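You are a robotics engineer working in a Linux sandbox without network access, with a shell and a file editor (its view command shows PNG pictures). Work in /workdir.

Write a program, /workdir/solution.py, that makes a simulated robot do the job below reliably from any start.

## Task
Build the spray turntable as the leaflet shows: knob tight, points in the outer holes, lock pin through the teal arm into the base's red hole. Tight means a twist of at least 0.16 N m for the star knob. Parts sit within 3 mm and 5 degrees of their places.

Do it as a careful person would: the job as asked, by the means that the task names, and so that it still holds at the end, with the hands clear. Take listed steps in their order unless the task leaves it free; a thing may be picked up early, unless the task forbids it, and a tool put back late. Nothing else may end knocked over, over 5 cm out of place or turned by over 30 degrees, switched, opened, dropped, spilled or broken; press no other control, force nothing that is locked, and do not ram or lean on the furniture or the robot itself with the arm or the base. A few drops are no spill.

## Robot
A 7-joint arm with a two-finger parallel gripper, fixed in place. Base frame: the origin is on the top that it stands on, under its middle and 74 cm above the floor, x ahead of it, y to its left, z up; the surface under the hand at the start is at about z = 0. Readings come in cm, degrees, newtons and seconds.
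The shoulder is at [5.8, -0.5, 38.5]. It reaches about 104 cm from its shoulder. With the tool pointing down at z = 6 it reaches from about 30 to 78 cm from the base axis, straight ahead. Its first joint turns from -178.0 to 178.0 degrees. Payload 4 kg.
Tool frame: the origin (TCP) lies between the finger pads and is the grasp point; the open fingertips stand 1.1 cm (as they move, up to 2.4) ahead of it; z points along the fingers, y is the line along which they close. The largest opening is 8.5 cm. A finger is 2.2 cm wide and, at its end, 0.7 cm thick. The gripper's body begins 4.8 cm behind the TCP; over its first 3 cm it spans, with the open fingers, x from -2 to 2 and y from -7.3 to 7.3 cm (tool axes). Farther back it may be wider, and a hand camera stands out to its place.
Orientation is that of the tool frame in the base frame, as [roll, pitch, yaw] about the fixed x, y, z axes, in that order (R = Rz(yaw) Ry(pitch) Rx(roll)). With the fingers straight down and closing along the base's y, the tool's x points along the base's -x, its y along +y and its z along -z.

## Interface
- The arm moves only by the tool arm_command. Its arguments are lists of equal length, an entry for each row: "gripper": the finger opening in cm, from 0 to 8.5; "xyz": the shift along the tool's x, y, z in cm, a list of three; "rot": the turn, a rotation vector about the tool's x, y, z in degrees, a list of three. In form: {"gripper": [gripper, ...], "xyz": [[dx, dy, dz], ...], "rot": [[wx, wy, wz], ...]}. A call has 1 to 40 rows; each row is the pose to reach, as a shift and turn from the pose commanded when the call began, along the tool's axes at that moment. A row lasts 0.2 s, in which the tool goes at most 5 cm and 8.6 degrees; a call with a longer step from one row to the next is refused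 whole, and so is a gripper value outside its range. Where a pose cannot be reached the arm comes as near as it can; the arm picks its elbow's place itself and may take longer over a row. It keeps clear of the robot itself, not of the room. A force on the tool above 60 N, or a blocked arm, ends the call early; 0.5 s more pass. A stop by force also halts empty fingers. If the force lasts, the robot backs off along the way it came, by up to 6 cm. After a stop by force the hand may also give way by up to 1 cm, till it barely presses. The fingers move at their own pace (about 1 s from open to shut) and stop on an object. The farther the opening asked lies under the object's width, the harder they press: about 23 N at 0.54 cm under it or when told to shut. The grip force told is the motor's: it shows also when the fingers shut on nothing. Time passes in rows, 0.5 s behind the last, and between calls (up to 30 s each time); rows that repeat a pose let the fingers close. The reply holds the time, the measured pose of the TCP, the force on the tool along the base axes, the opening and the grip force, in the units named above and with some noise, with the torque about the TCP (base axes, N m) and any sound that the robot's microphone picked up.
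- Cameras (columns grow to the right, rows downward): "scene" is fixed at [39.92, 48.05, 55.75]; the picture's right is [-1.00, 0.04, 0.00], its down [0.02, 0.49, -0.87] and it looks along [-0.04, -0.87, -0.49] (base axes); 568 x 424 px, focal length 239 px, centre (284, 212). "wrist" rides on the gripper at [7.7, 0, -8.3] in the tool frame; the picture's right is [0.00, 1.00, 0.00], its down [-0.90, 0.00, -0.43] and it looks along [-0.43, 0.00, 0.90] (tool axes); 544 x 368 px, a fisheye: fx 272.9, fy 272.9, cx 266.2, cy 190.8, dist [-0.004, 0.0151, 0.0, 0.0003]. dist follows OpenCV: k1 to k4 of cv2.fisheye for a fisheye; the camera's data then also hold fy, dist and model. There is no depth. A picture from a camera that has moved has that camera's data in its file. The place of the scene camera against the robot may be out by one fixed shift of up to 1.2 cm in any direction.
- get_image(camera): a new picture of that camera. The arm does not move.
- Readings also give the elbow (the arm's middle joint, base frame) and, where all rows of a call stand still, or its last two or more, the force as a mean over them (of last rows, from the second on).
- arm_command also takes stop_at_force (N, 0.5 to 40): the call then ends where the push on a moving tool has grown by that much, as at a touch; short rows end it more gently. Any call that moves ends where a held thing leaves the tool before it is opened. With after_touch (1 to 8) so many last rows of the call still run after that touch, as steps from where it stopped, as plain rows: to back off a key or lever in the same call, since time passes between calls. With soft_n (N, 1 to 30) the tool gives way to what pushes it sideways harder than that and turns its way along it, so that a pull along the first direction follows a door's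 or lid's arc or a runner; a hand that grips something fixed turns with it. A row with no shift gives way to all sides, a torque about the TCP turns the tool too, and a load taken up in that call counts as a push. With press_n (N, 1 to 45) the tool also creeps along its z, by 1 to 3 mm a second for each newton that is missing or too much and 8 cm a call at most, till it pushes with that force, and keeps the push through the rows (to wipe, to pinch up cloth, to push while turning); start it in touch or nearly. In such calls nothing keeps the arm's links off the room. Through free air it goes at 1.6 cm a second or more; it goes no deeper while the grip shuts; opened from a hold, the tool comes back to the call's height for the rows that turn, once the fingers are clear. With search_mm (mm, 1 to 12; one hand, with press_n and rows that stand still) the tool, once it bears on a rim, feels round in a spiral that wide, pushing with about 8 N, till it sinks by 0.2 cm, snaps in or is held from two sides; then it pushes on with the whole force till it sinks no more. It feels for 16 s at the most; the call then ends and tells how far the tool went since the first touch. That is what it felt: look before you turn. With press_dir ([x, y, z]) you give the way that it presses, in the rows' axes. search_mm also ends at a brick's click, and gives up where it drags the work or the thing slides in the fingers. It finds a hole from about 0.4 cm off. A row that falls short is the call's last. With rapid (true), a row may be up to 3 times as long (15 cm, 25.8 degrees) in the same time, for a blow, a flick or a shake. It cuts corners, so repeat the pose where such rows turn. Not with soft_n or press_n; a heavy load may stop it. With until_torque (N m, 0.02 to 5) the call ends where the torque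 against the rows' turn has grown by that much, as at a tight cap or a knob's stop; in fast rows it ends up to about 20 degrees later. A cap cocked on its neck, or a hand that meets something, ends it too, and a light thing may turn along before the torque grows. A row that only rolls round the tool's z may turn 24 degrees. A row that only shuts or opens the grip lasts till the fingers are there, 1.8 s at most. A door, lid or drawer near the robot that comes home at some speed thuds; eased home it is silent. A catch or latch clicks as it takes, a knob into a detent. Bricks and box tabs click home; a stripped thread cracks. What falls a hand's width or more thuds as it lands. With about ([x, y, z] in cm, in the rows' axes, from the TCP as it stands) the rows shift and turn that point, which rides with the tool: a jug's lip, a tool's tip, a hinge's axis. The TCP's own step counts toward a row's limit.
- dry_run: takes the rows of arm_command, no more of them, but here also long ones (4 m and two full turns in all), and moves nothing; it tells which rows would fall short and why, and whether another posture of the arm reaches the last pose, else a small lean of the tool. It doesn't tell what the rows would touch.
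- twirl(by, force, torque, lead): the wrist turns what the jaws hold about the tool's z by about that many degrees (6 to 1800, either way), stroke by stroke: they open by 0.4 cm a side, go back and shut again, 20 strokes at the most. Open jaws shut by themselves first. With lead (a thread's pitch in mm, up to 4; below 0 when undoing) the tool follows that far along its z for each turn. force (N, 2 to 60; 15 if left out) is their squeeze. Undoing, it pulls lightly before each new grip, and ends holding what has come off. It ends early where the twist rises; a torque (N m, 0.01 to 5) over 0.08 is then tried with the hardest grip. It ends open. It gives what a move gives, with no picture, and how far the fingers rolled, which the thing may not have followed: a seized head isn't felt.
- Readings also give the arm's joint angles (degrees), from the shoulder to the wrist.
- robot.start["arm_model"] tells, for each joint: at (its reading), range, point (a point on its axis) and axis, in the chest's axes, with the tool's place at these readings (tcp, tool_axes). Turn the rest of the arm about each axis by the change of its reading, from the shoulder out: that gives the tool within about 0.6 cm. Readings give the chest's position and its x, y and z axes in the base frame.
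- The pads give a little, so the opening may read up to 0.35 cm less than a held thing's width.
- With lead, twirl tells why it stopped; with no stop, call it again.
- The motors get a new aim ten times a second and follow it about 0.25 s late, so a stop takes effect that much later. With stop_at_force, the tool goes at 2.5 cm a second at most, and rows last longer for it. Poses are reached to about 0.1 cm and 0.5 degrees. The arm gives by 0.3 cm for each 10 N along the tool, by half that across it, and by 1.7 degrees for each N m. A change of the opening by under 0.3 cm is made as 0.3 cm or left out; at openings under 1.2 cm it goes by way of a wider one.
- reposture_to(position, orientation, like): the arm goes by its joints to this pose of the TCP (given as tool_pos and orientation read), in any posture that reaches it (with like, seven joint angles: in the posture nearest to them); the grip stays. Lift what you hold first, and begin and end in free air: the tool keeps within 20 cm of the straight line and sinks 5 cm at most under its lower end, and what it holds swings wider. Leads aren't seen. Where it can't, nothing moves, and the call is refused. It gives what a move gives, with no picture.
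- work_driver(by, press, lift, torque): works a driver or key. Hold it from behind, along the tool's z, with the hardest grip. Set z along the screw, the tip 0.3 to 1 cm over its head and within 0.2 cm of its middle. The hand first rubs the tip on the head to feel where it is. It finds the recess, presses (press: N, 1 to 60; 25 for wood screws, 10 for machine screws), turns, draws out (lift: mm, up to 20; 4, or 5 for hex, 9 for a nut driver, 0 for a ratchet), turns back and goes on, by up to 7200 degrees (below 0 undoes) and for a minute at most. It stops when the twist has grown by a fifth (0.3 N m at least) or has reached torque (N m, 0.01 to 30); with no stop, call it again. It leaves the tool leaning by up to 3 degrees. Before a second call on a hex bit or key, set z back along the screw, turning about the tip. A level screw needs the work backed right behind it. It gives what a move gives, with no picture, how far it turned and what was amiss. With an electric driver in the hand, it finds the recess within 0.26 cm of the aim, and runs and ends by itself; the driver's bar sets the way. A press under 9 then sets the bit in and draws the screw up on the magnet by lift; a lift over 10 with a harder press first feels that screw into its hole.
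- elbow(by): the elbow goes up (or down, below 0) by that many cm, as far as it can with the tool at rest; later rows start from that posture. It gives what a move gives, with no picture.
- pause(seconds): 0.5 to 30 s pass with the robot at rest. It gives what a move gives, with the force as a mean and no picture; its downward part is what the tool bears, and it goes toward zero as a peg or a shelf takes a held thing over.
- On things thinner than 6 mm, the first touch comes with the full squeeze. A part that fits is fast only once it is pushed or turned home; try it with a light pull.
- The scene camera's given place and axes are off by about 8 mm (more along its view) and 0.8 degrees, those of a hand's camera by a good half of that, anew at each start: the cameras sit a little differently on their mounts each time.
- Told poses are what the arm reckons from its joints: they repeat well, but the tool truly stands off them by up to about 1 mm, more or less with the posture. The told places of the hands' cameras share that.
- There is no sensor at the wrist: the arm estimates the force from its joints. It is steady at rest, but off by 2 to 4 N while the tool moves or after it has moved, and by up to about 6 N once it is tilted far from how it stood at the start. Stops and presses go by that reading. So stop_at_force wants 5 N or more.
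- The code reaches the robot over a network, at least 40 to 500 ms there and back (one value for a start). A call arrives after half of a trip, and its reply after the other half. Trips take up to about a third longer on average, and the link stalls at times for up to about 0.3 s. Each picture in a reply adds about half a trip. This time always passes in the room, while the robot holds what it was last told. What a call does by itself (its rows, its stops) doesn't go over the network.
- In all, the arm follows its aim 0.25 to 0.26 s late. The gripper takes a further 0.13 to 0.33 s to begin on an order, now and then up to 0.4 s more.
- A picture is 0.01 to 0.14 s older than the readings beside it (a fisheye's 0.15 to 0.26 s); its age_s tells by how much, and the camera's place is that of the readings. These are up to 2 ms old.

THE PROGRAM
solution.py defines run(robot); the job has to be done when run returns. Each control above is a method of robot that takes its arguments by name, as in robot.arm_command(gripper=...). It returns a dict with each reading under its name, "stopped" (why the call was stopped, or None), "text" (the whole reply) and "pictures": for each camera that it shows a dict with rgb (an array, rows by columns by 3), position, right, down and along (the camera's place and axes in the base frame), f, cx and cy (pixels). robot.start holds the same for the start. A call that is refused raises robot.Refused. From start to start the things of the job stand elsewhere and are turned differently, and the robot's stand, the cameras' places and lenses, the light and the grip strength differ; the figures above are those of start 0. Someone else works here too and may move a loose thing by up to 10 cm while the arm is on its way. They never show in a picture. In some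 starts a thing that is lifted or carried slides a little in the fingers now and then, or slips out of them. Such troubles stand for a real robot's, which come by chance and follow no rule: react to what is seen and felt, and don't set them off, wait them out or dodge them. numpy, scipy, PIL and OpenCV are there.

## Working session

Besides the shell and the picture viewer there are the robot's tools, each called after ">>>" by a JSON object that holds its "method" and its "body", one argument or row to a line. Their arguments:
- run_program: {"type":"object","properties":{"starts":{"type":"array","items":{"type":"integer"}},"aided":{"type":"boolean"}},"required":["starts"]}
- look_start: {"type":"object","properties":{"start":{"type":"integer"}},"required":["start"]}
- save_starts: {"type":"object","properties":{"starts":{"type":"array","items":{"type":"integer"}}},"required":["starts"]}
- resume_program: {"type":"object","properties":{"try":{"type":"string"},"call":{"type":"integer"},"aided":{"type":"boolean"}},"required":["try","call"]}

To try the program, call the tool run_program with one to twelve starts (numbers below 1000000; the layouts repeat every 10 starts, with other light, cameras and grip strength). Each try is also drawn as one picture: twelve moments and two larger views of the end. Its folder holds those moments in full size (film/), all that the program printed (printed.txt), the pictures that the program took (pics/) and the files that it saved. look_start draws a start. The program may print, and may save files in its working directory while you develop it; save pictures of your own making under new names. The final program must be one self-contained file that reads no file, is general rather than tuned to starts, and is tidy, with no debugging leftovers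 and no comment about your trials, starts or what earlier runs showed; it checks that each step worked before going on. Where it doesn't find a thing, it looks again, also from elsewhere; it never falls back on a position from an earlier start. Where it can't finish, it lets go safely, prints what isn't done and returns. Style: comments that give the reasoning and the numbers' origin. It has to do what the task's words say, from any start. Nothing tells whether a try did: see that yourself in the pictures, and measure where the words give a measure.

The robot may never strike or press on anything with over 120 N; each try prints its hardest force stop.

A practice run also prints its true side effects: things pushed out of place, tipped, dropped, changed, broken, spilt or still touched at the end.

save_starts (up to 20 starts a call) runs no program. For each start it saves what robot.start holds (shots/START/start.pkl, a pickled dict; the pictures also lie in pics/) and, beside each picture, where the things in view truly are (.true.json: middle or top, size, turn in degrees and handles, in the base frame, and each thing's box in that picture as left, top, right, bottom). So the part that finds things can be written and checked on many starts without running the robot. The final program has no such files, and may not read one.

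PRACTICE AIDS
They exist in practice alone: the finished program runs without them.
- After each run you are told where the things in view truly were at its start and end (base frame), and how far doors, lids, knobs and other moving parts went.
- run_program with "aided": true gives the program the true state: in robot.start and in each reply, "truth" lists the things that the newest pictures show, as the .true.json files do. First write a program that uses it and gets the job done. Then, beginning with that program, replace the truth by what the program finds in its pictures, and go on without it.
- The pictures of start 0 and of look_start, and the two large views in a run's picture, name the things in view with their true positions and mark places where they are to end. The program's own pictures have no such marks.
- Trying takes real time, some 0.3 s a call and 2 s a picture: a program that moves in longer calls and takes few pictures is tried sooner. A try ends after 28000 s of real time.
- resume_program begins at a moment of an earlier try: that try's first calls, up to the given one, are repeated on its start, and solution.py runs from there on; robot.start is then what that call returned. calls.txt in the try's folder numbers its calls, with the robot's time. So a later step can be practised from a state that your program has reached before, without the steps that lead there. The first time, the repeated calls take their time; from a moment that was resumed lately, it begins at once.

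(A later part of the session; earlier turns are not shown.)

```bash
cd /workdir && cat src/c_ways.py src/d_arm.py
```

```text
# ---------------------------------------------------------------------------------------------
# Ways for the hand.

SHOULDER = np.array([6.0, 0.0, 38.5])
UPPER_ARM, FOREARM, WRIST = 42.08, 31.43, 30.95   # from the robot's arm model
CARRY = 9.5                                       # clears the stud and all loose things by over 1 cm
CORNERS = np.array(list(itertools.product((-1, 1), repeat=3)))
SPARE = 1.3                                       # the jaws open this much wider than the part
OVERHANG = 7.5                                    # gripped further off its middle, an arm tips in the pads


def bearing(points):
    return np.degrees(np.arctan2(points[..., 1], points[..., 0] - SHOULDER[0]))


def posture(hands):
    """The seven joint angles, roughly, with the elbow straight up."""
    wrist = hands[..., :3] + WRIST * axes(hands)[..., 2]
    span = np.linalg.norm(wrist - SHOULDER, axis=-1)

    def corner(a, b, opposite):
        return np.degrees(np.arccos(np.clip((a ** 2 + b ** 2 - opposite ** 2) / (2 * a * b), -1, 1)))

    swing = bearing(wrist)
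    roll = wrap(hands[..., 3] - swing)
    shoulder = np.degrees(np.arccos((wrist[..., 2] - SHOULDER[2]) / span)) - corner(UPPER_ARM, span, FOREARM)
    elbow = 180 - corner(UPPER_ARM, FOREARM, span)
    bend = 180 - shoulder - elbow - hands[..., 4] * np.cos(np.radians(roll))
    return np.stack([swing, shoulder, 0 * span, elbow, 0 * span, bend, roll], -1)


def strain(hands, slack=0):
    """A cost that favours an upright hand and joints in mid range; infinite near their ends."""
    swing, _, _, elbow, _, bend, roll = np.moveaxis(np.abs(posture(hands)), -1, 0)
    fine = ((elbow > 24 - 4 * slack) & (elbow < 142.5 + slack) & (bend < 110 + 2 * slack)
            & (roll < 150 + 3 * slack) & (swing < 170))
    cost = np.abs(hands[..., 4]) + hands[..., 4] ** 2 / 50 + roll ** 2 / 1000
    return np.where(fine, cost + np.maximum(34 - elbow, 0) + np.maximum(elbow - 137, 0), np.inf)


def sweep(way, step=3.0):
    """Poses along a list of waypoints. They swing about the first joint, so the wrist never
    winds up. A step of 3 cm and 7 degrees is well within what a row may do."""
    way = np.array(way)
    side = bearing(way)
    polar = np.stack([apart(way, SHOULDER), side, way[:, 2], wrap(way[:, 3] - side), way[:, 4]], 1)
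    rows = [polar[:1]]
    for a, b in zip(polar, polar[1:]):
        out, swing, rise, roll, lean = b - a
        length = np.linalg.norm([out, rise, np.radians(swing) * max(a[0], b[0])])
        count = int(max(length / step, np.hypot(swing + roll, lean) / 7)) + 1
        rows.append(np.linspace(a, b, count + 1)[1:])
    out, side, z, roll, lean = np.vstack(rows).T
    return np.column_stack([SHOULDER[:2] + out[:, None] * level(side)[:, :2], z, side + roll, lean])


def at_height(pose, z):
    return np.array([*pose[:2], z, *pose[3:]])


# Above the palm: the camera's housing, the wrist and the module on it.
CAMERA_SKIN = box_skin(box(3.8, 10.5, -2.2, 2.2, 7, 12), 2.5)
WRIST_SKIN = np.vstack([CAMERA_SKIN, box_skin(drum(4.7, 14, 35), 2.5), box_skin(drum(5, 14, 24, x=4), 2.5)])


@functools.lru_cache
def hand_skin(opening):
    return np.vstack([finger_model(opening).skin, WRIST_SKIN])


def load_skin(thing, hold):
    return to_world(hold, thing.model.skin)


def whole_skin(opening, thing, hold):
    return hand_skin(opening) if hold is None else np.vstack([hand_skin(opening), load_skin(thing, hold)])


def tips(hold):
    return abs(to_local(hold, -1.5 * UP)[0]) > OVERHANG


def kind_of(hold):
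    return tuple(hold.round(1))


@functools.lru_cache
def holds_for(model, tilt):
    """The ways to hold a thing that lies with this lean, as (costs, holds)."""
    lying = abs(tilt) > 45
    # An arm is best gripped just clear of its notch, with the camera over its bore.
    offsets = [side * x for x in (4, 5.5, 7, 9, 11, 13, 15) for side in (1, -1)] if model in BARS else [0]
    options = []
    # With the least bite, the fingertips clear the table under the thinnest ring by 0.1 cm.
    bites = model.bite, 0.65 * model.bite, max(0.35 * model.bite, 0.2), 0.1
    for lean, offset, bite in itertools.product(range(-40, 86 if lying else 46, 5), offsets, bites):
        # A leaning pad reaches lowest with one corner, so the part goes towards that corner.
        aside = -0.45 * np.clip(lean / 20, -1, 1)
        for shift in {aside, aside * (not lying)}:
            spot = np.array([shift, 0, bite - tip_reach(model.width), 0, tilt - lean])
            cost = 9 * abs(offset) + 4 * max(-offset, 0) + 60 * (1 - bite / model.bite) + lying * spot[4] ** 2 / 50
            if -50 < -spot[4] < 86 or lying and abs(lean) < 30:
                options.append((cost, [*to_world(spot, [[offset, 0, 0]])[0], *spot[3:]]))
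    return tuple(map(np.array, zip(*options)))


class Seat:
    """A part's place: at this height, so far along the thing that takes it, turned so against it
    (None: any way). The part's lower end enters at the mouth; it may fall the last drop cm."""

    def __init__(self, anchor, height, mouth, drop=0.0, along=0.0, turn=None):
        self.anchor, self.height, self.mouth = anchor, height, mouth
        self.drop, self.along, self.turn = drop, along, turn

    def pose(self, heading):
        """The seated part's pose, as near to this heading as it may be."""
        pose = at_height(moved(self.anchor.pose, self.along), self.height)
        if self.turn is None:
            pose[3:] = heading, 0
        else:
            pose[3] += self.turn
            pose = pose if abs(wrap(pose[3] - heading)) <= 90 else flipped(pose)
        return pose

    def poses(self):
        headings = range(0, 360, 15) if self.turn is None else self.anchor.pose[3] + self.turn + np.array([0, 180])
        return np.array([self.pose(heading) for heading in headings])


class Bench:
    """All things of the work place, as far as they are known, and the ways between them."""

    def __init__(self):
        self.things = [Thing(STAND, np.zeros(5))]

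    def add(self, model):
        self.things.append(Thing(model))
        return self.things[-1]

    def known(self, *but):
        return [thing for thing in self.things if thing.pose is not None and thing not in but]

    def gaps(self, hands, skin, but=None):
        """For each pose, the skin's distance from the table and from each box, up to 2 cm."""
        points = axes(hands) @ skin.T + hands[:, :3, None]
        lowest, highest = points.min(2), points.max(2)
        gaps = [np.minimum(lowest[:, 2], 2)]
        for thing in self.known(but):
            boxes = np.array(thing.model.boxes)
            corners = to_world(thing.pose, boxes[:, None, :3] + boxes[:, None, 3:6] * CORNERS)
            for b, low, high in zip(boxes, corners.min(1) - 2, corners.max(1) + 2):
                gap = np.full(len(hands), 2.0)
                near = np.flatnonzero(((highest > low) & (lowest < high)).all(1))
                if len(near):
                    x, y, z = points[near].swapaxes(0, 1)
                    which, k = np.nonzero((z < high[2]) & (x > low[0]) & (x < high[0]) & (y > low[1]) & (y < high[1]))
                    np.minimum.at(gap, near[which], box_distance(b, to_local(thing.pose, points[near[which], :, k])))
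                gaps.append(gap - 0.5 * (thing.model is STAND))
        return np.stack(gaps, 1)

    def passable(self, way, opening, thing, hold, margin):
        """The hand and its load keep the margin all the way, unless the way ends nearer than that."""
        hands = sweep(way, 1.5)
        if np.isinf(strain(hands[2:], 1)).any():
            return False
        for skin in [hand_skin(opening)] + ([] if hold is None else [load_skin(thing, hold)]):
            gaps = self.gaps(hands, skin, thing)
            ends = gaps[[0, -1]].min(0)
            # The boxes have no holes, so a peg that ends in one passes deeper on its way.
            if (gaps < np.minimum(ends - 0.05 - (ends < -0.05), margin)).any():
                return False
        return True

    def way_up(self, hand, opening, thing, hold):
        """From low down to carrying height; from under the stand's plate it leads sideways first."""
        lowest = to_world(hand, whole_skin(opening, thing, hold))[:, 2].min()
        top = moved(hand, up=max(CARRY - lowest, 0))
        ways = [[hand, top]]
        if hold is not None and lowest < 0.5:
            ways += [[hand, moved(hand, up=0.5), moved(hand, *shift, 0.5), moved(top, *shift)]
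                     for length in (3, 6, 9, 12) for shift in length * level(np.arange(0, 360, 45))[:, :2]]
        return next((way for way in ways if self.passable(way, opening, thing, hold, 0.6)), None)

    def routes(self, start, goal, opening, thing, hold, hub):
        """Lists of waypoints from start to goal, the lowest first, if need be by way of the hub.
        The last but one is above the goal. An arm that would tip is dragged, not lifted."""
        if hold is not None and tips(hold) and to_world(start, load_skin(thing, hold))[:, 2].min() < 0.5:
            drag = [start, moved(start, up=0.2), moved(goal, up=0.2), goal]
            if (self.passable(drag, opening, thing, hold, 0.6)
                    and self.passable([goal, moved(goal, up=CARRY)], opening + SPARE, thing, None, 0.6)):
                yield drag
            return
        out = self.way_up(start, opening, thing, hold)
        back = out and self.way_up(goal, opening, thing, hold)
        if not back:
            return
        a, b = out[-1], back[-1]
        middle = [np.array([*hub[:2], max(a[2], b[2]), bearing(hub), lean]) for lean in (a[4], b[4])]
        for rise in (0, 3, 8, 16):
            for vias in ([], [np.array([*a[:3], *b[3:]])], [np.array([*b[:3], *a[3:]])], middle):
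                way = [a] + [moved(pose, up=rise) for pose in (a, *vias, b)] + [b]
                if self.passable(way, opening, None if hold is None else thing, hold, 1.3):
                    yield out[:-1] + way + back[-2::-1]

    def grips(self, thing, barred):
        """The grips that have room, the best first, as (hand, hold); but none of the barred kinds."""
        model, pose = thing.model, thing.pose
        if abs(pose[4]) > 3 or model in BARS:
            poses = [pose, flipped(pose)]
        else:
            poses = [moved(pose, turn=turn) for turn in range(0, 360, model.period or 15)]
        options = [(*holds_for(model, round(pose[4], 1)), pose) for pose in poses]
        costs, holds, hands = map(np.concatenate, zip(*[(c, h, hand_for(pose, h)) for c, h, pose in options]))
        costs += np.maximum(strain(hands), strain(hands + [0, 0, 7, 0, 0]))
        if model in BARS:
            costs[thing.distance(to_world(hands, CAMERA_SKIN)).min(1) < 0.4] = np.inf
        order = [k for k in np.argsort(costs) if np.isfinite(costs[k]) and kind_of(holds[k]) not in barred]
        for batch in np.array_split(np.array(order, int), len(order) // 150 + 1):
            tight = self.tightness(hands[batch], model, thing)
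            for k in batch[np.argsort(costs[batch] + tight)][:np.isfinite(tight).sum()]:
                yield hands[k], holds[k]

    def tightness(self, hands, model, but):
        """A cost for want of room beside the jaws, open and shut; infinite where they would touch."""
        skin = np.vstack([hand_skin(model.width), hand_skin(model.width + SPARE)])
        fine, cost = np.arange(len(hands)), np.full(len(hands), np.inf)
        # A few of the points rule out most poses at little cost.
        for points in (skin[::13], skin):
            fine = fine[self.gaps(hands[fine], points, but).min(1) > 0.07]
        # Raised a little, the fingertips no longer count what lies just under them.
        cost[fine] = 25 * np.maximum(0.8 - self.gaps(hands[fine] + [0, 0, 0.5, 0, 0], skin, but).min(1), 0)
        return cost

    def landings(self, thing, hold, seats, slack=0):
        """Where the hand can let go of its load, the best first, as (hand, seat, the load's fall).
        A plan is made without slack, which leaves that for a grip that turns out a little off."""
        if seats[0].anchor.model and tips(hold):
            return []
        options = [(hand + [0, 0, fall, 0, 0], seat, fall) for seat in seats for hand in hand_for(seat.poses(), hold)
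                   for fall in np.arange(0, seat.drop + 0.3 * slack + 0.01, 0.15)]
        hands = np.array([option[0] for option in options])
        costs = strain(hands, slack) + [30 * option[2] for option in options]
        if thing.model in BARS and seats[0].anchor.model:
            # Feeling for the notch tilts the hand by some degrees, for which the elbow needs room.
            costs[posture(hands)[:, 3] > 135 + 6 * slack] = np.inf
        fine = np.isfinite(costs)
        costs[fine] += self.tightness(hands[fine], thing.model, thing)
        return [options[k] for k in np.argsort(costs) if np.isfinite(costs[k])]

    def freedom(self, thing, pose):
        """The share of headings at which the open jaws have room round a small part at this place."""
        opening = thing.model.width + 2 * SPARE
        below = [other for other in self.known(thing) if not other.seat]
        height = support(below, pose[None, :3], 0.4)[0] + tip_reach(opening) + 0.3
        hands = np.array([[*pose[:2], height, heading, 0] for heading in range(0, 180, 30)])
        return np.mean(self.gaps(hands, hand_skin(opening), thing).min(1) > 0.1)

    def pushes(self, thing):
        """Strokes of the shut fingers that bring a loose part into the open, the best first. Each is
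        (entry, start, end): the fingers slide in along their length, so they can get under the cross."""
        pose, fingers = thing.pose, hand_skin(0)
        body = to_world(pose, thing.model.skin)
        floor = max(body[:, 2].min(), 0) + (0.3 if abs(pose[4]) > 45 else 0.15)
        options = []
        for side, length in itertools.product(range(0, 360, 15), (4, 6, 8, 11, 14)):
            ahead = level(side)
            path = np.linspace(pose, pose + [*length * ahead, 0, 0], 9)
            gaps = self.gaps(path, thing.model.skin, thing)
            # A part whose peg is in a hole lies deep in another's box, and can't be pushed.
            if (gaps < np.minimum(gaps[0] - 0.2, 0)).any() or gaps[0].min() < -0.9:
                continue
            freedom = self.freedom(thing, path[-1])
            for turn, lean, left in itertools.product((0, 90, 180, 270), range(-30, 76, 15), (0, 1, -1)):
                # The hand starts with its lowest corner just over the floor, and 0.4 cm behind the part.
                start = np.array([*pose[:3] + left * level(side + 90), side + turn, lean])
                start[2] += floor - to_world(start, fingers)[:, 2].min()
                tips = to_world(start, fingers)
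                tips = tips[tips[:, 2] < max(body[:, 2].max(), floor + 0.1)]
                start[:3] -= ahead * ((tips @ ahead).max() - (body @ ahead).min() + 0.4)
                end = start + [*(length + 0.4) * ahead, 0, 0]
                cost = 6 * length - 150 * freedom + 30 * abs(left) + strain(start) + strain(end)
                if freedom and np.isfinite(cost):
                    options.append((cost, start + [*6 * axes(start)[:, 2], 0, 0], start, end))
        for _, entry, start, end in sorted(options, key=lambda option: option[0]):
            if (self.gaps(sweep([entry, start, end], 1), fingers, thing).min() > 0.05
                    and thing.distance(to_world(sweep([entry, start], 1), fingers)).min() > 0.1):
                yield entry, start, end

    def berths(self, thing, base):
        """Free places on the table for a part, the best first. An arm may have to be dragged, so it
        stays near. A small part goes clear of the cross, to where the hand moves most freely."""
        here, skin, bar = thing.pose, thing.model.skin, thing.model in BARS
        height, lean = min((rest[:2] for rest in thing.model.rests if rest[2] == 0),
                           key=lambda rest: abs(rest[1] - abs(here[4])))
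        rest = np.array([*here[:2], height, here[3], lean])
        if bar:
            shifts = [(0, 0)] + [length * level(side)[:2]
                                 for length in (2, 4, 6, 9, 12, 17, 24) for side in range(0, 360, 30)]
            poses = np.array([moved(rest, *shift, turn=turn) for shift in shifts for turn in range(-180, 180, 12)])
            costs = np.linalg.norm(to_world(poses, skin) - to_world(here, skin), axis=-1).max(1)
        else:
            # The table's edge is over 35 cm from the base. A part that lies is best taken foot first.
            out, side, turn = np.array(list(itertools.product((23, 27, 31), range(0, 360, 12), range(-90, 91, 45)))).T
            poses = np.tile(rest, (len(out), 1))
            poses[:, :2] = base[:2] + out[:, None] * level(side)[:, :2]
            poses[:, 3] = bearing(poses) + turn + 180
            costs = apart(poses, here) / 2 + np.abs(apart(poses, SHOULDER) - 44) + np.abs(turn) / 4
        for pose in poses[np.argsort(costs)]:
            gaps = self.gaps(np.linspace(pose, rest, 8)[:8 if bar else 1], skin, thing)[:, 1:]
            if gaps[0].min() > (0.7 if bar else 1.4) and gaps.min() > -0.05:
                yield pose

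    def covered(self, base):
        """The loose parts that the cross would hit, or keep the fingers from."""
        cross, later = Thing(CROSS, base), copy.copy(self)
        later.things = [thing for thing in self.things if thing.model not in BARS] + [cross]
        near = [thing for thing in later.known()
                if thing.model in (NYLON, KNOB, PIN, POINT) and apart(thing.pose, base) < 23]
        return [thing for thing in near
                if cross.distance(to_world(thing.pose, [*thing.model.skin, (5 - thing.pose[2]) * UP])).min() < 0
                or not any(later.way_up(hand, thing.model.width, thing, hold) for hand, hold in later.grips(thing, ()))]


# ---------------------------------------------------------------------------------------------
# The robot.

class Arm:
    def __init__(self, robot):
        self.robot, self.reading, self.jaws = robot, robot.start, 8.5

    @property
    def tool(self):
        return Rotation.from_euler("xyz", self.reading["orientation"], degrees=True)

    @property
    def pose(self):
        return pose_of(self.reading["tool_pos"], self.tool.as_matrix() @ AS_TOOL)

    @property
    def opening(self):
        return self.reading["opening"]

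    def call(self, control, **arguments):
        try:
            self.reading = control(**arguments)
        except self.robot.Refused as refusal:
            raise Setback(f"the robot refused a move ({refusal})") from None
        return self.reading["stopped"]

    def rows(self, hands):
        back = self.tool.inv()
        turns = back * Rotation.from_matrix(axes(hands) @ AS_TOOL)
        return {"gripper": [self.jaws] * len(hands),
                "xyz": back.apply(hands[:, :3] - self.reading["tool_pos"]).tolist(),
                "rot": turns.as_rotvec(degrees=True).tolist()}

    def reaches(self, way):
        hands = sweep([self.pose, *way])
        hands = hands[np.linspace(0, len(hands) - 1, min(len(hands), 40)).round().astype(int)]
        try:
            return "would fall short" not in self.robot.dry_run(**self.rows(hands))["text"]
        except self.robot.Refused:
            return False

    def move(self, *way, touch=None):
        """Go along the waypoints. With touch, go slowly, stop at that force and tell whether it came."""
        hands = sweep([self.pose, *way], 0.3 if touch else 3.0)[1:]
        # Two rows at rest let the arm, which follows 0.25 s late, arrive before it is read.
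        hands = np.vstack([hands, hands[-1], hands[-1]])
        for part in np.array_split(hands, len(hands) // (30 if touch else 14) + 1):
            stop = self.call(self.robot.arm_command, **self.rows(part), **({"stop_at_force": touch} if touch else {}))
            if stop and touch and "force" in stop:
                return True
            if stop:
                raise Setback(stop)
            if np.linalg.norm(self.pose[:3] - part[-1, :3]) > 1.5:
                raise Setback("the arm fell short of its way")
            if not touch:
                self.keep_elbow_up()
        return False

    def keep_elbow_up(self):
        """Left to itself, the elbow drifts sideways as the hand turns, and could meet the wall."""
        if abs((self.reading["elbow"] - SHOULDER) @ level(posture(self.pose)[0] + 90)) > 7:
            self.call(self.robot.elbow, by=30)

    def contorted(self):
        """Whether the wrist has flipped over, which halves its useful range."""
        return np.abs(wrap(self.reading["joint angles"] - posture(self.pose))).max() > 90

    def reposture(self, hand):
        """Go to a pose in free air with the elbow straight up, if the robot finds a way. The more
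        the hand leans, the straighter the wrist is, and the less it swings as it flips back."""
        for pose in (moved(hand, lean=lean) for lean in (0, 15, 30)):
            orientation = Rotation.from_matrix(axes(pose) @ AS_TOOL).as_euler("xyz", degrees=True)
            try:
                self.reading = self.robot.reposture_to(position=pose[:3].tolist(), orientation=orientation.tolist(),
                                                       like=posture(pose).tolist())
            except self.robot.Refused:
                continue
            if self.reading["stopped"]:
                raise Setback(self.reading["stopped"])
            return

    def set_jaws(self, opening):
        self.jaws = opening
        self.call(self.robot.arm_command, gripper=[opening], xyz=[[0, 0, 0]], rot=[[0, 0, 0]])

    def feel_in(self, force):
        """Press down and feel round for the hole."""
        still = [[0, 0, 0]] * 5
        self.call(self.robot.arm_command, gripper=[self.jaws] * 5, xyz=still, rot=still, press_n=force,
                  search_mm=3, press_dir=self.tool.inv().apply(-UP).tolist())

    def twist(self, angle, torque, pitch):
        """Screw on what is between the jaws; tell whether the torque was reached."""
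        stop = self.call(self.robot.twirl, by=angle, force=15, torque=torque, lead=pitch) or ""
        if "nothing" in stop:
            raise Setback(stop)
        return "torque asked for" in stop

    def picture(self, camera="wrist"):
        """A picture, with the hand's pose and opening at that time."""
        return {**self.robot.get_image(camera=camera)["pictures"][camera], "hand": self.pose, "opening": self.opening}
```

```bash
cd /workdir && head -n 330 src/e_job.py
```

```text
# ---------------------------------------------------------------------------------------------
# The job.

ATTEMPTS = 9
SURE = 1.15       # likeness plus share of the outline; things in plain view reach 1.3 to 2
TOUCH = 7         # N; the force reading is off by up to 4 N while the arm moves
TWIST = 0.3       # N m; well over the 0.16 asked, as the wrist only estimates it
PITCH = 1.25      # mm, of the M8 stud
STROKE = 120      # of the wrist on the knob; longer strokes swing the elbow far out
KNOB_TIGHT = CROSS_TOP + 0.45 + KNOB_DROP
KNOB_SET = KNOB_TIGHT + 0.85   # where it meets the thread, six turns higher


class Job:
    def __init__(self, robot):
        self.arm, self.bench = Arm(robot), Bench()
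        self.base = self.bench.add(BASE)
        # Large and plain things come first: they carry the small ones, and can't be taken for them.
        for model in (BOARD, BLOCK, TEAL, WOOD, KNOB, PIN, POINT, POINT, POINT, POINT, NYLON, RACE, RACE, CAGE):
            self.bench.add(model)
        self.leaflet = self.bench.add(LEAFLET)
        self.board, self.block, self.teal, self.wood, self.knob = self.bench.things[2:7]
        self.mount = np.zeros(6)
        self.load = None               # the thing in the hand
        self.grasp = self.hold = None  # its pose there: as it was gripped, and as last seen
        self.source = None             # the place that it came from
        self.unchecked = None          # (thing, seat): it left the hand there, and is yet to be seen
        self.mistakes = collections.deque(maxlen=2)   # the last finds, as (model, pose), that were of no use

        # Seat heights follow from the hub's and the parts' thicknesses. A ring falls the last
        # bit, since the fingertips reach below it.
        self.lock_hole = Seat(self.teal, CROSS_TOP + 1.0, CROSS_TOP, 0.6, RED_HOLE)
        holes = [Seat(arm, CROSS_TOP + 0.6, CROSS_TOP, 0.8, side * OUTER_HOLE)
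                 for arm in (self.teal, self.wood) for side in (1, -1)]

        def fitting(model, *seats):
            return functools.partial(self.install, model, seats)

        self.steps = {
            "lower bearing race": fitting(RACE, Seat(self.base, HUB_TOP + 0.2, STUD_TOP, 1.2)),
            "roller cage": fitting(CAGE, Seat(self.base, HUB_TOP + 0.65, STUD_TOP, 1.2)),
            "upper bearing race": fitting(RACE, Seat(self.base, HUB_TOP + 1.1, STUD_TOP, 1.2)),
            "teal arm": fitting(TEAL, Seat(self.base, CROSS_TOP - 0.9, STUD_TOP, turn=0)),
            "wooden arm": fitting(WOOD, Seat(self.teal, CROSS_TOP - 0.9, STUD_TOP, turn=90)),
            "nylon washer": fitting(NYLON, Seat(self.base, CROSS_TOP + 0.2, STUD_TOP, 0.45)),
            "star knob": fitting(KNOB, Seat(self.base, KNOB_SET, STUD_TOP)),
            "tightening the knob": self.tighten,
            "lock pin": fitting(PIN, self.lock_hole),
            **{f"painting point {k}": fitting(POINT, *holes) for k in (1, 2, 3, 4)}}
        self.done = {}

    def all(self, model):
        return [thing for thing in self.bench.things if thing.model is model]

    def fitted(self):
        return [thing for thing in self.bench.things if thing.seat]

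    def covers(self, thing):
        return [other for other in self.fitted() + [self.base] if other is not thing]

    def home(self, turn=0.0):
        """From here the hand camera sees the whole work place, and the hand clears the leaflet."""
        return np.array([*self.base.pose[:2], 35, bearing(self.base.pose) + turn, 10])

    # Looking ---------------------------------------------------------------------------------

    def view(self, picture):
        view = View(picture, self.mount)
        view.hide(view.hand, finger_model(picture["opening"]).boxes)
        view.hide(np.zeros(5), STAND.boxes[1:])
        return view

    def look(self):
        """A picture of the hand camera. The load is measured in it, then blanked out."""
        view = self.view(self.arm.picture())
        if self.load:
            self.check_grip()
            self.measure_hold(view)
            view.hide(self.load.pose, self.load.model.boxes)
        return view

    def find_base(self):
        """The fixed camera shows the base roughly; if the arm is in its way, the arm looks too."""
        pictures = [self.arm.robot.start["pictures"]["scene"]]
        for side in (0, 60, -60, None):
            found = [pair for picture in pictures
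                     for pair in search(BASE, [View(picture)], (30, 0), 70, self.bench.known())]
            likely, self.base.pose = max(found, key=lambda pair: pair[0], default=(0, None))
            if likely > 0.62:
                return
            self.base.pose = None
            if side is not None:
                self.arm.reposture(np.array([*(SHOULDER + 38 * level(side))[:2], 40, side, 10]))
                pictures = [self.arm.picture("scene"), self.arm.picture()]
        raise Setback("the turntable's base is nowhere to be seen")

    def begin(self):
        """Calibrate the hand camera above the base, and find all things in the same pictures."""
        self.arm.move(at_height(self.arm.pose, max(self.arm.pose[2], 36)))
        self.find_base()
        self.arm.reposture(self.home())
        for shift in (0, 25, -25):
            pictures = []
            for turn, opening in ((0, 8.5), (60, 5.5), (-60, 2.4)):
                self.arm.set_jaws(opening)
                self.arm.move(self.home(turn + shift))
                pictures.append(self.arm.picture())
            views = [View(picture) for picture in pictures]
            found = search(BASE, views, self.base.pose, 14, [])
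            self.base.pose = found[0][1] if found else self.base.pose
            self.mount, share = calibrate(views, self.base.pose)
            if share > 0.75:
                return self.take_stock(list(map(self.view, pictures)))
        raise Setback("the hand camera doesn't show the fingertips clearly")

    def survey(self, attempt=0):
        """Look all round from above; later attempts look from other places."""
        self.go_home()
        spot = moved(self.home(), *((0, 0), (-6, 0), (0, 12), (0, -12))[attempt % 4])
        views = []
        for turn in (0, 60, -60):
            self.travel([moved(spot, turn=turn + (0, 25, -25)[attempt % 3]), self.home(turn)])
            views.append(self.look())
        self.take_stock(views)
        return views

    def take_stock(self, views):
        pose, share = find_leaflet(views, self.base.pose)
        if self.leaflet.pose is None or share > 0.75:
            self.leaflet.pose = pose
        for view in views:
            view.hide(self.leaflet.pose, LEAFLET.boxes[:-1], 0)
        self.track_turntable(views, 14)
        loose = [thing for thing in self.bench.things[2:-1] if not thing.seat and thing is not self.load]
        # What the load hides is taken to be still there.
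        loose = [thing for thing in loose
                 if thing.pose is None or any(view.pixels(thing.pose[:3])[2] for view in views)]
        for thing in loose:
            thing.lose()
        for thing in loose:
            areas = [(self.base.pose, 70)]
            if thing.model in RINGS and self.board.pose is not None:
                areas.insert(0, (self.board.pose, 8))
            for middle, radius in areas:
                merit, pose = self.locate(thing, views, middle, radius, thing.last_seen)
                if merit > SURE:
                    thing.pose = pose
                    break
            if thing.pose is None and not thing.model.width:
                thing.pose = thing.last_seen

    def hover_over(self, place, height, turns=(0, 60, -60, 120, -120)):
        """Leaning by 10 degrees, the camera has the spot under the fingers in mid picture."""
        return self.travel(np.array([*place[:2], height, bearing(place) + turn, lean])
                           for lean in (10, 30, -10) for turn in turns)

    def seek(self, thing):
        """Look for a missing part from closer by: first where it was, then all round the base."""
        self.mistakes.clear()
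        holder = self.board if thing.model in RINGS else self.block
        places = [thing.last_seen, holder.pose, self.base.pose]
        places += [moved(self.base.pose, *shift[:2]) for shift in 27 * level(np.arange(0, 360, 45))]
        best = (0, None)
        for place in places:
            if place is not None and best[0] < SURE + 0.2 and self.hover_over(place, 18):
                view = self.look()
                view.hide(self.leaflet.pose, LEAFLET.boxes[:-1], 0)
                best = max(best, self.locate(thing, [view], place, 22), key=lambda option: option[0])
        if best[0] < SURE:
            raise Setback(f"no loose {thing.model.name} is to be seen")
        thing.pose = best[1]

    def locate(self, thing, views, middle, radius, last=None, model=None):
        """The best pose for a loose thing in this area, with its merit: likeness plus share."""
        model, others = model or thing.model, self.bench.known(thing)
        seeds = [pose for likely, pose in search(model, views, middle, radius, others)[:4] if likely > 0.25]
        barred = [pose for kind, pose in self.mistakes if kind is model]
        barred += [other.pose for other in others if other.model is model]
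        best = (0, None)
        for seed in seeds + ([] if last is None else [last]):
            pose, share = measure(model, seed, views, others)
            # From afar an upright point can pass for one that lies, so that needs more proof.
            merit = likeness(model, pose[None], views)[0] + share - 0.1 * (abs(pose[4]) > 45) * (1 + (pose[2] > 2))
            if merit > best[0] and all(np.linalg.norm(pose[:3] - other[:3]) > 1.2 for other in barred):
                best = merit, pose
        return best

    def track_turntable(self, views, radius=0):
        """Update the base, the cross, which turns freely, and all that is built in."""
        starts, covers = [self.base.pose], self.fitted()
        if radius:
            found = [pose for _, pose in search(BASE, views, self.base.pose, radius, [])]
            # The teal arm hides the red hole; then the base's heading is known from before.
            if self.teal.seat:
                starts += [np.append(pose[:3], starts[0][3:]) for pose in found]
            else:
                starts = found + starts
        # A load can hide the base. With under a quarter of its rim in view, the last measure stands.
        if sum(len(view.outline(BASE, self.base.pose, covers)[0]) for view in views) > 30:
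            pose, share = best_fit(BASE, starts, views, (0.4, 0.4, 0, 0 if self.teal.seat else 5, 0), covers)
            if share < 0.45:
                raise Setback("the base is not where it was")
            self.base.pose = pose
        if self.teal.seat:
            middle = at_height(self.base.pose, self.teal.pose[2])
            poses = np.array([moved(middle, turn=turn) for turn in range(-90, 90, 2)])
            scores = likeness(TEAL, poses, views)
            if scores.max() > 0.2:
                start = poses[scores.argmax()]
                self.teal.pose = fit(TEAL, start, views, (0.1, 0.1, 0, 3, 0), self.covers(self.teal))[0]
        for model in (RACE, CAGE, WOOD, NYLON, KNOB, PIN, POINT):
            for thing in self.all(model):
                if thing.seat:
                    thing.pose = thing.seat.pose(thing.pose[3])

    def track(self, seat, view):
        """Measure anew the thing that has this seat."""
        anchor = seat.anchor
        if seat.along:
            starts = [moved(anchor.pose, turn=turn) for turn in (0, 1.5, -1.5, 3, -3)]
            pose, share = best_fit(anchor.model, starts, [view], (0.15, 0.15, 0, 2, 0), self.covers(anchor))
            if share < 0.4:
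                raise Setback("the cross is not where it was")
            anchor.pose = pose
        elif anchor.model:
            self.track_turntable([view])

    def spot(self, thing):
        """Measure a loose thing from close by; tell how far it lies from where it was thought."""
        view, model, before = self.look(), thing.model, thing.pose
        merit, pose = self.locate(thing, [view], before, 12 if model in BARS else 3, before)
        rivals = [self.locate(thing, [view], pose, 0.5, pose, other)[0] for other in RINGS
                  if merit and model in RINGS and other is not model]
        if merit < SURE or max(rivals, default=0) > merit + 0.15:
            if model not in BARS:
                self.mistakes.append((model, before))
            thing.lose()
            raise Setback(f"a close look shows no {model.name} where it was")
        if model not in BARS and abs(pose[4]) < 3:
            period = model.period or 1e-9
            pose[3] -= period * round((pose[3] - before[3]) / period)
        thing.pose = pose if abs(wrap(pose[3] - before[3])) <= 90 else flipped(pose)
        if apart(pose, before) > 2:
            raise Setback(f"the {model.name} lies {apart(pose, before):.0f} cm from where it was")
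        turn = np.linalg.norm(axes(thing.pose) - axes(before), axis=0)[0 if model.period else 2]
        return max(np.linalg.norm(pose[:3] - before[:3]), np.degrees(turn) / 8)

    def measure_hold(self, view):
        """The pads fix the load sideways, but it can slide and pivot between them."""
        model, pose = self.load.model, carried(view.hand, self.grasp)
        turn = 1 * (model in BARS)
        near, share = fit(model, pose, [view], (0.15, 0.1, 0.08, turn, 1.5))
        if share < 0.8:
            # As a rule it slides straight down; any other way has to fit clearly better.
            starts = [moved(pose, up=-0.25 * k) for k in range(1, 6)]
            sunk = best_fit(model, starts, [view], (0.06, 0.1, 0.25, turn, 1.5 + 4 * turn))
            starts = [polish(model, pose, [view], (0.3, 0, 0.3, 0, 5))[1]]
            starts += [moved(pose, ahead, up=up) for ahead, up in ((0.4, 0), (-0.4, 0), (0, -0.4))]
            starts += [carried(moved(view.hand, lean=lean), self.grasp) for lean in (3, -3)]
            swung = best_fit(model, starts, [view], (0.4, 0.1, 0.4, turn, 8))
            slid, slid_share = swung if swung[1] > sunk[1] + 0.12 else sunk
            # Rounded edges leave the distance in doubt, so only a slide across the picture counts.
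            shift = view.project(to_world(slid, model.skin)) - view.project(to_world(pose, model.skin))
            if slid_share > share + 0.15 and np.abs(shift).max() > 4:
                near, share, self.grasp = slid, slid_share, hold_of(view.hand, slid)
        self.load.pose, self.hold = near, hold_of(view.hand, near)
        return share

    def sits(self, thing, views):
        """Whether the pictures show the part in its seat."""
        model, place = thing.model, thing.seat.pose(thing.pose[3])
        if model is KNOB:
            place = polish(model, place, views, (0, 0, 0, 12, 0))[1]
        pose, share = fit(model, place, views, (0.1, 0.1, 0.3, 3 * bool(model.period), 0), self.covers(thing))
        return (share > 0.55 and share + likeness(model, pose[None], views)[0] > SURE
                and np.all(np.abs(pose - place)[:4] < [0.4, 0.4, 0.33, 10]))

    def confirm(self, thing):
        """See that the part is in its seat, if need be from other sides too."""
        for turns in (None, (60, 120), (-60, -120), (0,)):
            if self.hover_over(thing.pose, 16, turns) if turns else apart(self.arm.pose, thing.pose) < 12:
                view = self.look()
                self.track(thing.seat, view)
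                if self.sits(thing, [view]):
                    return True
        return False

    # Handling --------------------------------------------------------------------------------

    def skin(self):
        return whole_skin(self.load.model.width, self.load, self.hold) if self.load else hand_skin(self.arm.jaws)

    def routes(self, start, goal, thing=None):
        if self.load:
            return self.bench.routes(start, goal, self.load.model.width, self.load, self.hold, self.home())
        opening = thing.model.width + SPARE if thing else self.arm.jaws
        return self.bench.routes(start, goal, opening, thing, None, self.home())

    def travel(self, hands):
        """Go to the first of these poses that has room and can be reached; tell whether there was one."""
        skin = self.skin()
        for hand in hands:
            if self.bench.gaps(hand[None], skin, self.load).min() > 0.7:
                for way in itertools.islice(self.routes(self.arm.pose, hand), 3):
                    if self.arm.reaches(way):
                        self.arm.move(*way)
                        return True
        return False

    def go_home(self):
        if not self.travel([self.home()]) or self.arm.contorted():
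            self.arm.reposture(self.home())

    def lower(self, hand, force=TOUCH):
        """Go down gently; tell how far above the pose a touch ended that."""
        self.arm.move(hand, touch=force)
        return self.arm.pose[2] - hand[2]

    def rise(self):
        """Go up to carrying height. With a joint at its end, the hand has to lean or slide first."""
        hand, skin, hold = self.arm.pose, self.skin(), self.hold if self.load else None
        opening = self.load.model.width if self.load else self.arm.jaws
        room = np.minimum(self.bench.gaps(hand[None], skin, self.load), 0.2) - 0.1
        for ahead, lean in itertools.product((0, 3, -3), (0, -10, 10, -20, 20)):
            start = moved(hand, ahead, up=0.5 * bool(ahead or lean), lean=lean)
            way = self.bench.way_up(start, opening, self.load, hold) or [start, moved(start, up=6)]
            if (self.bench.gaps(start[None], skin, self.load) > room).all() and self.arm.reaches(way):
                return self.arm.move(*way)
```

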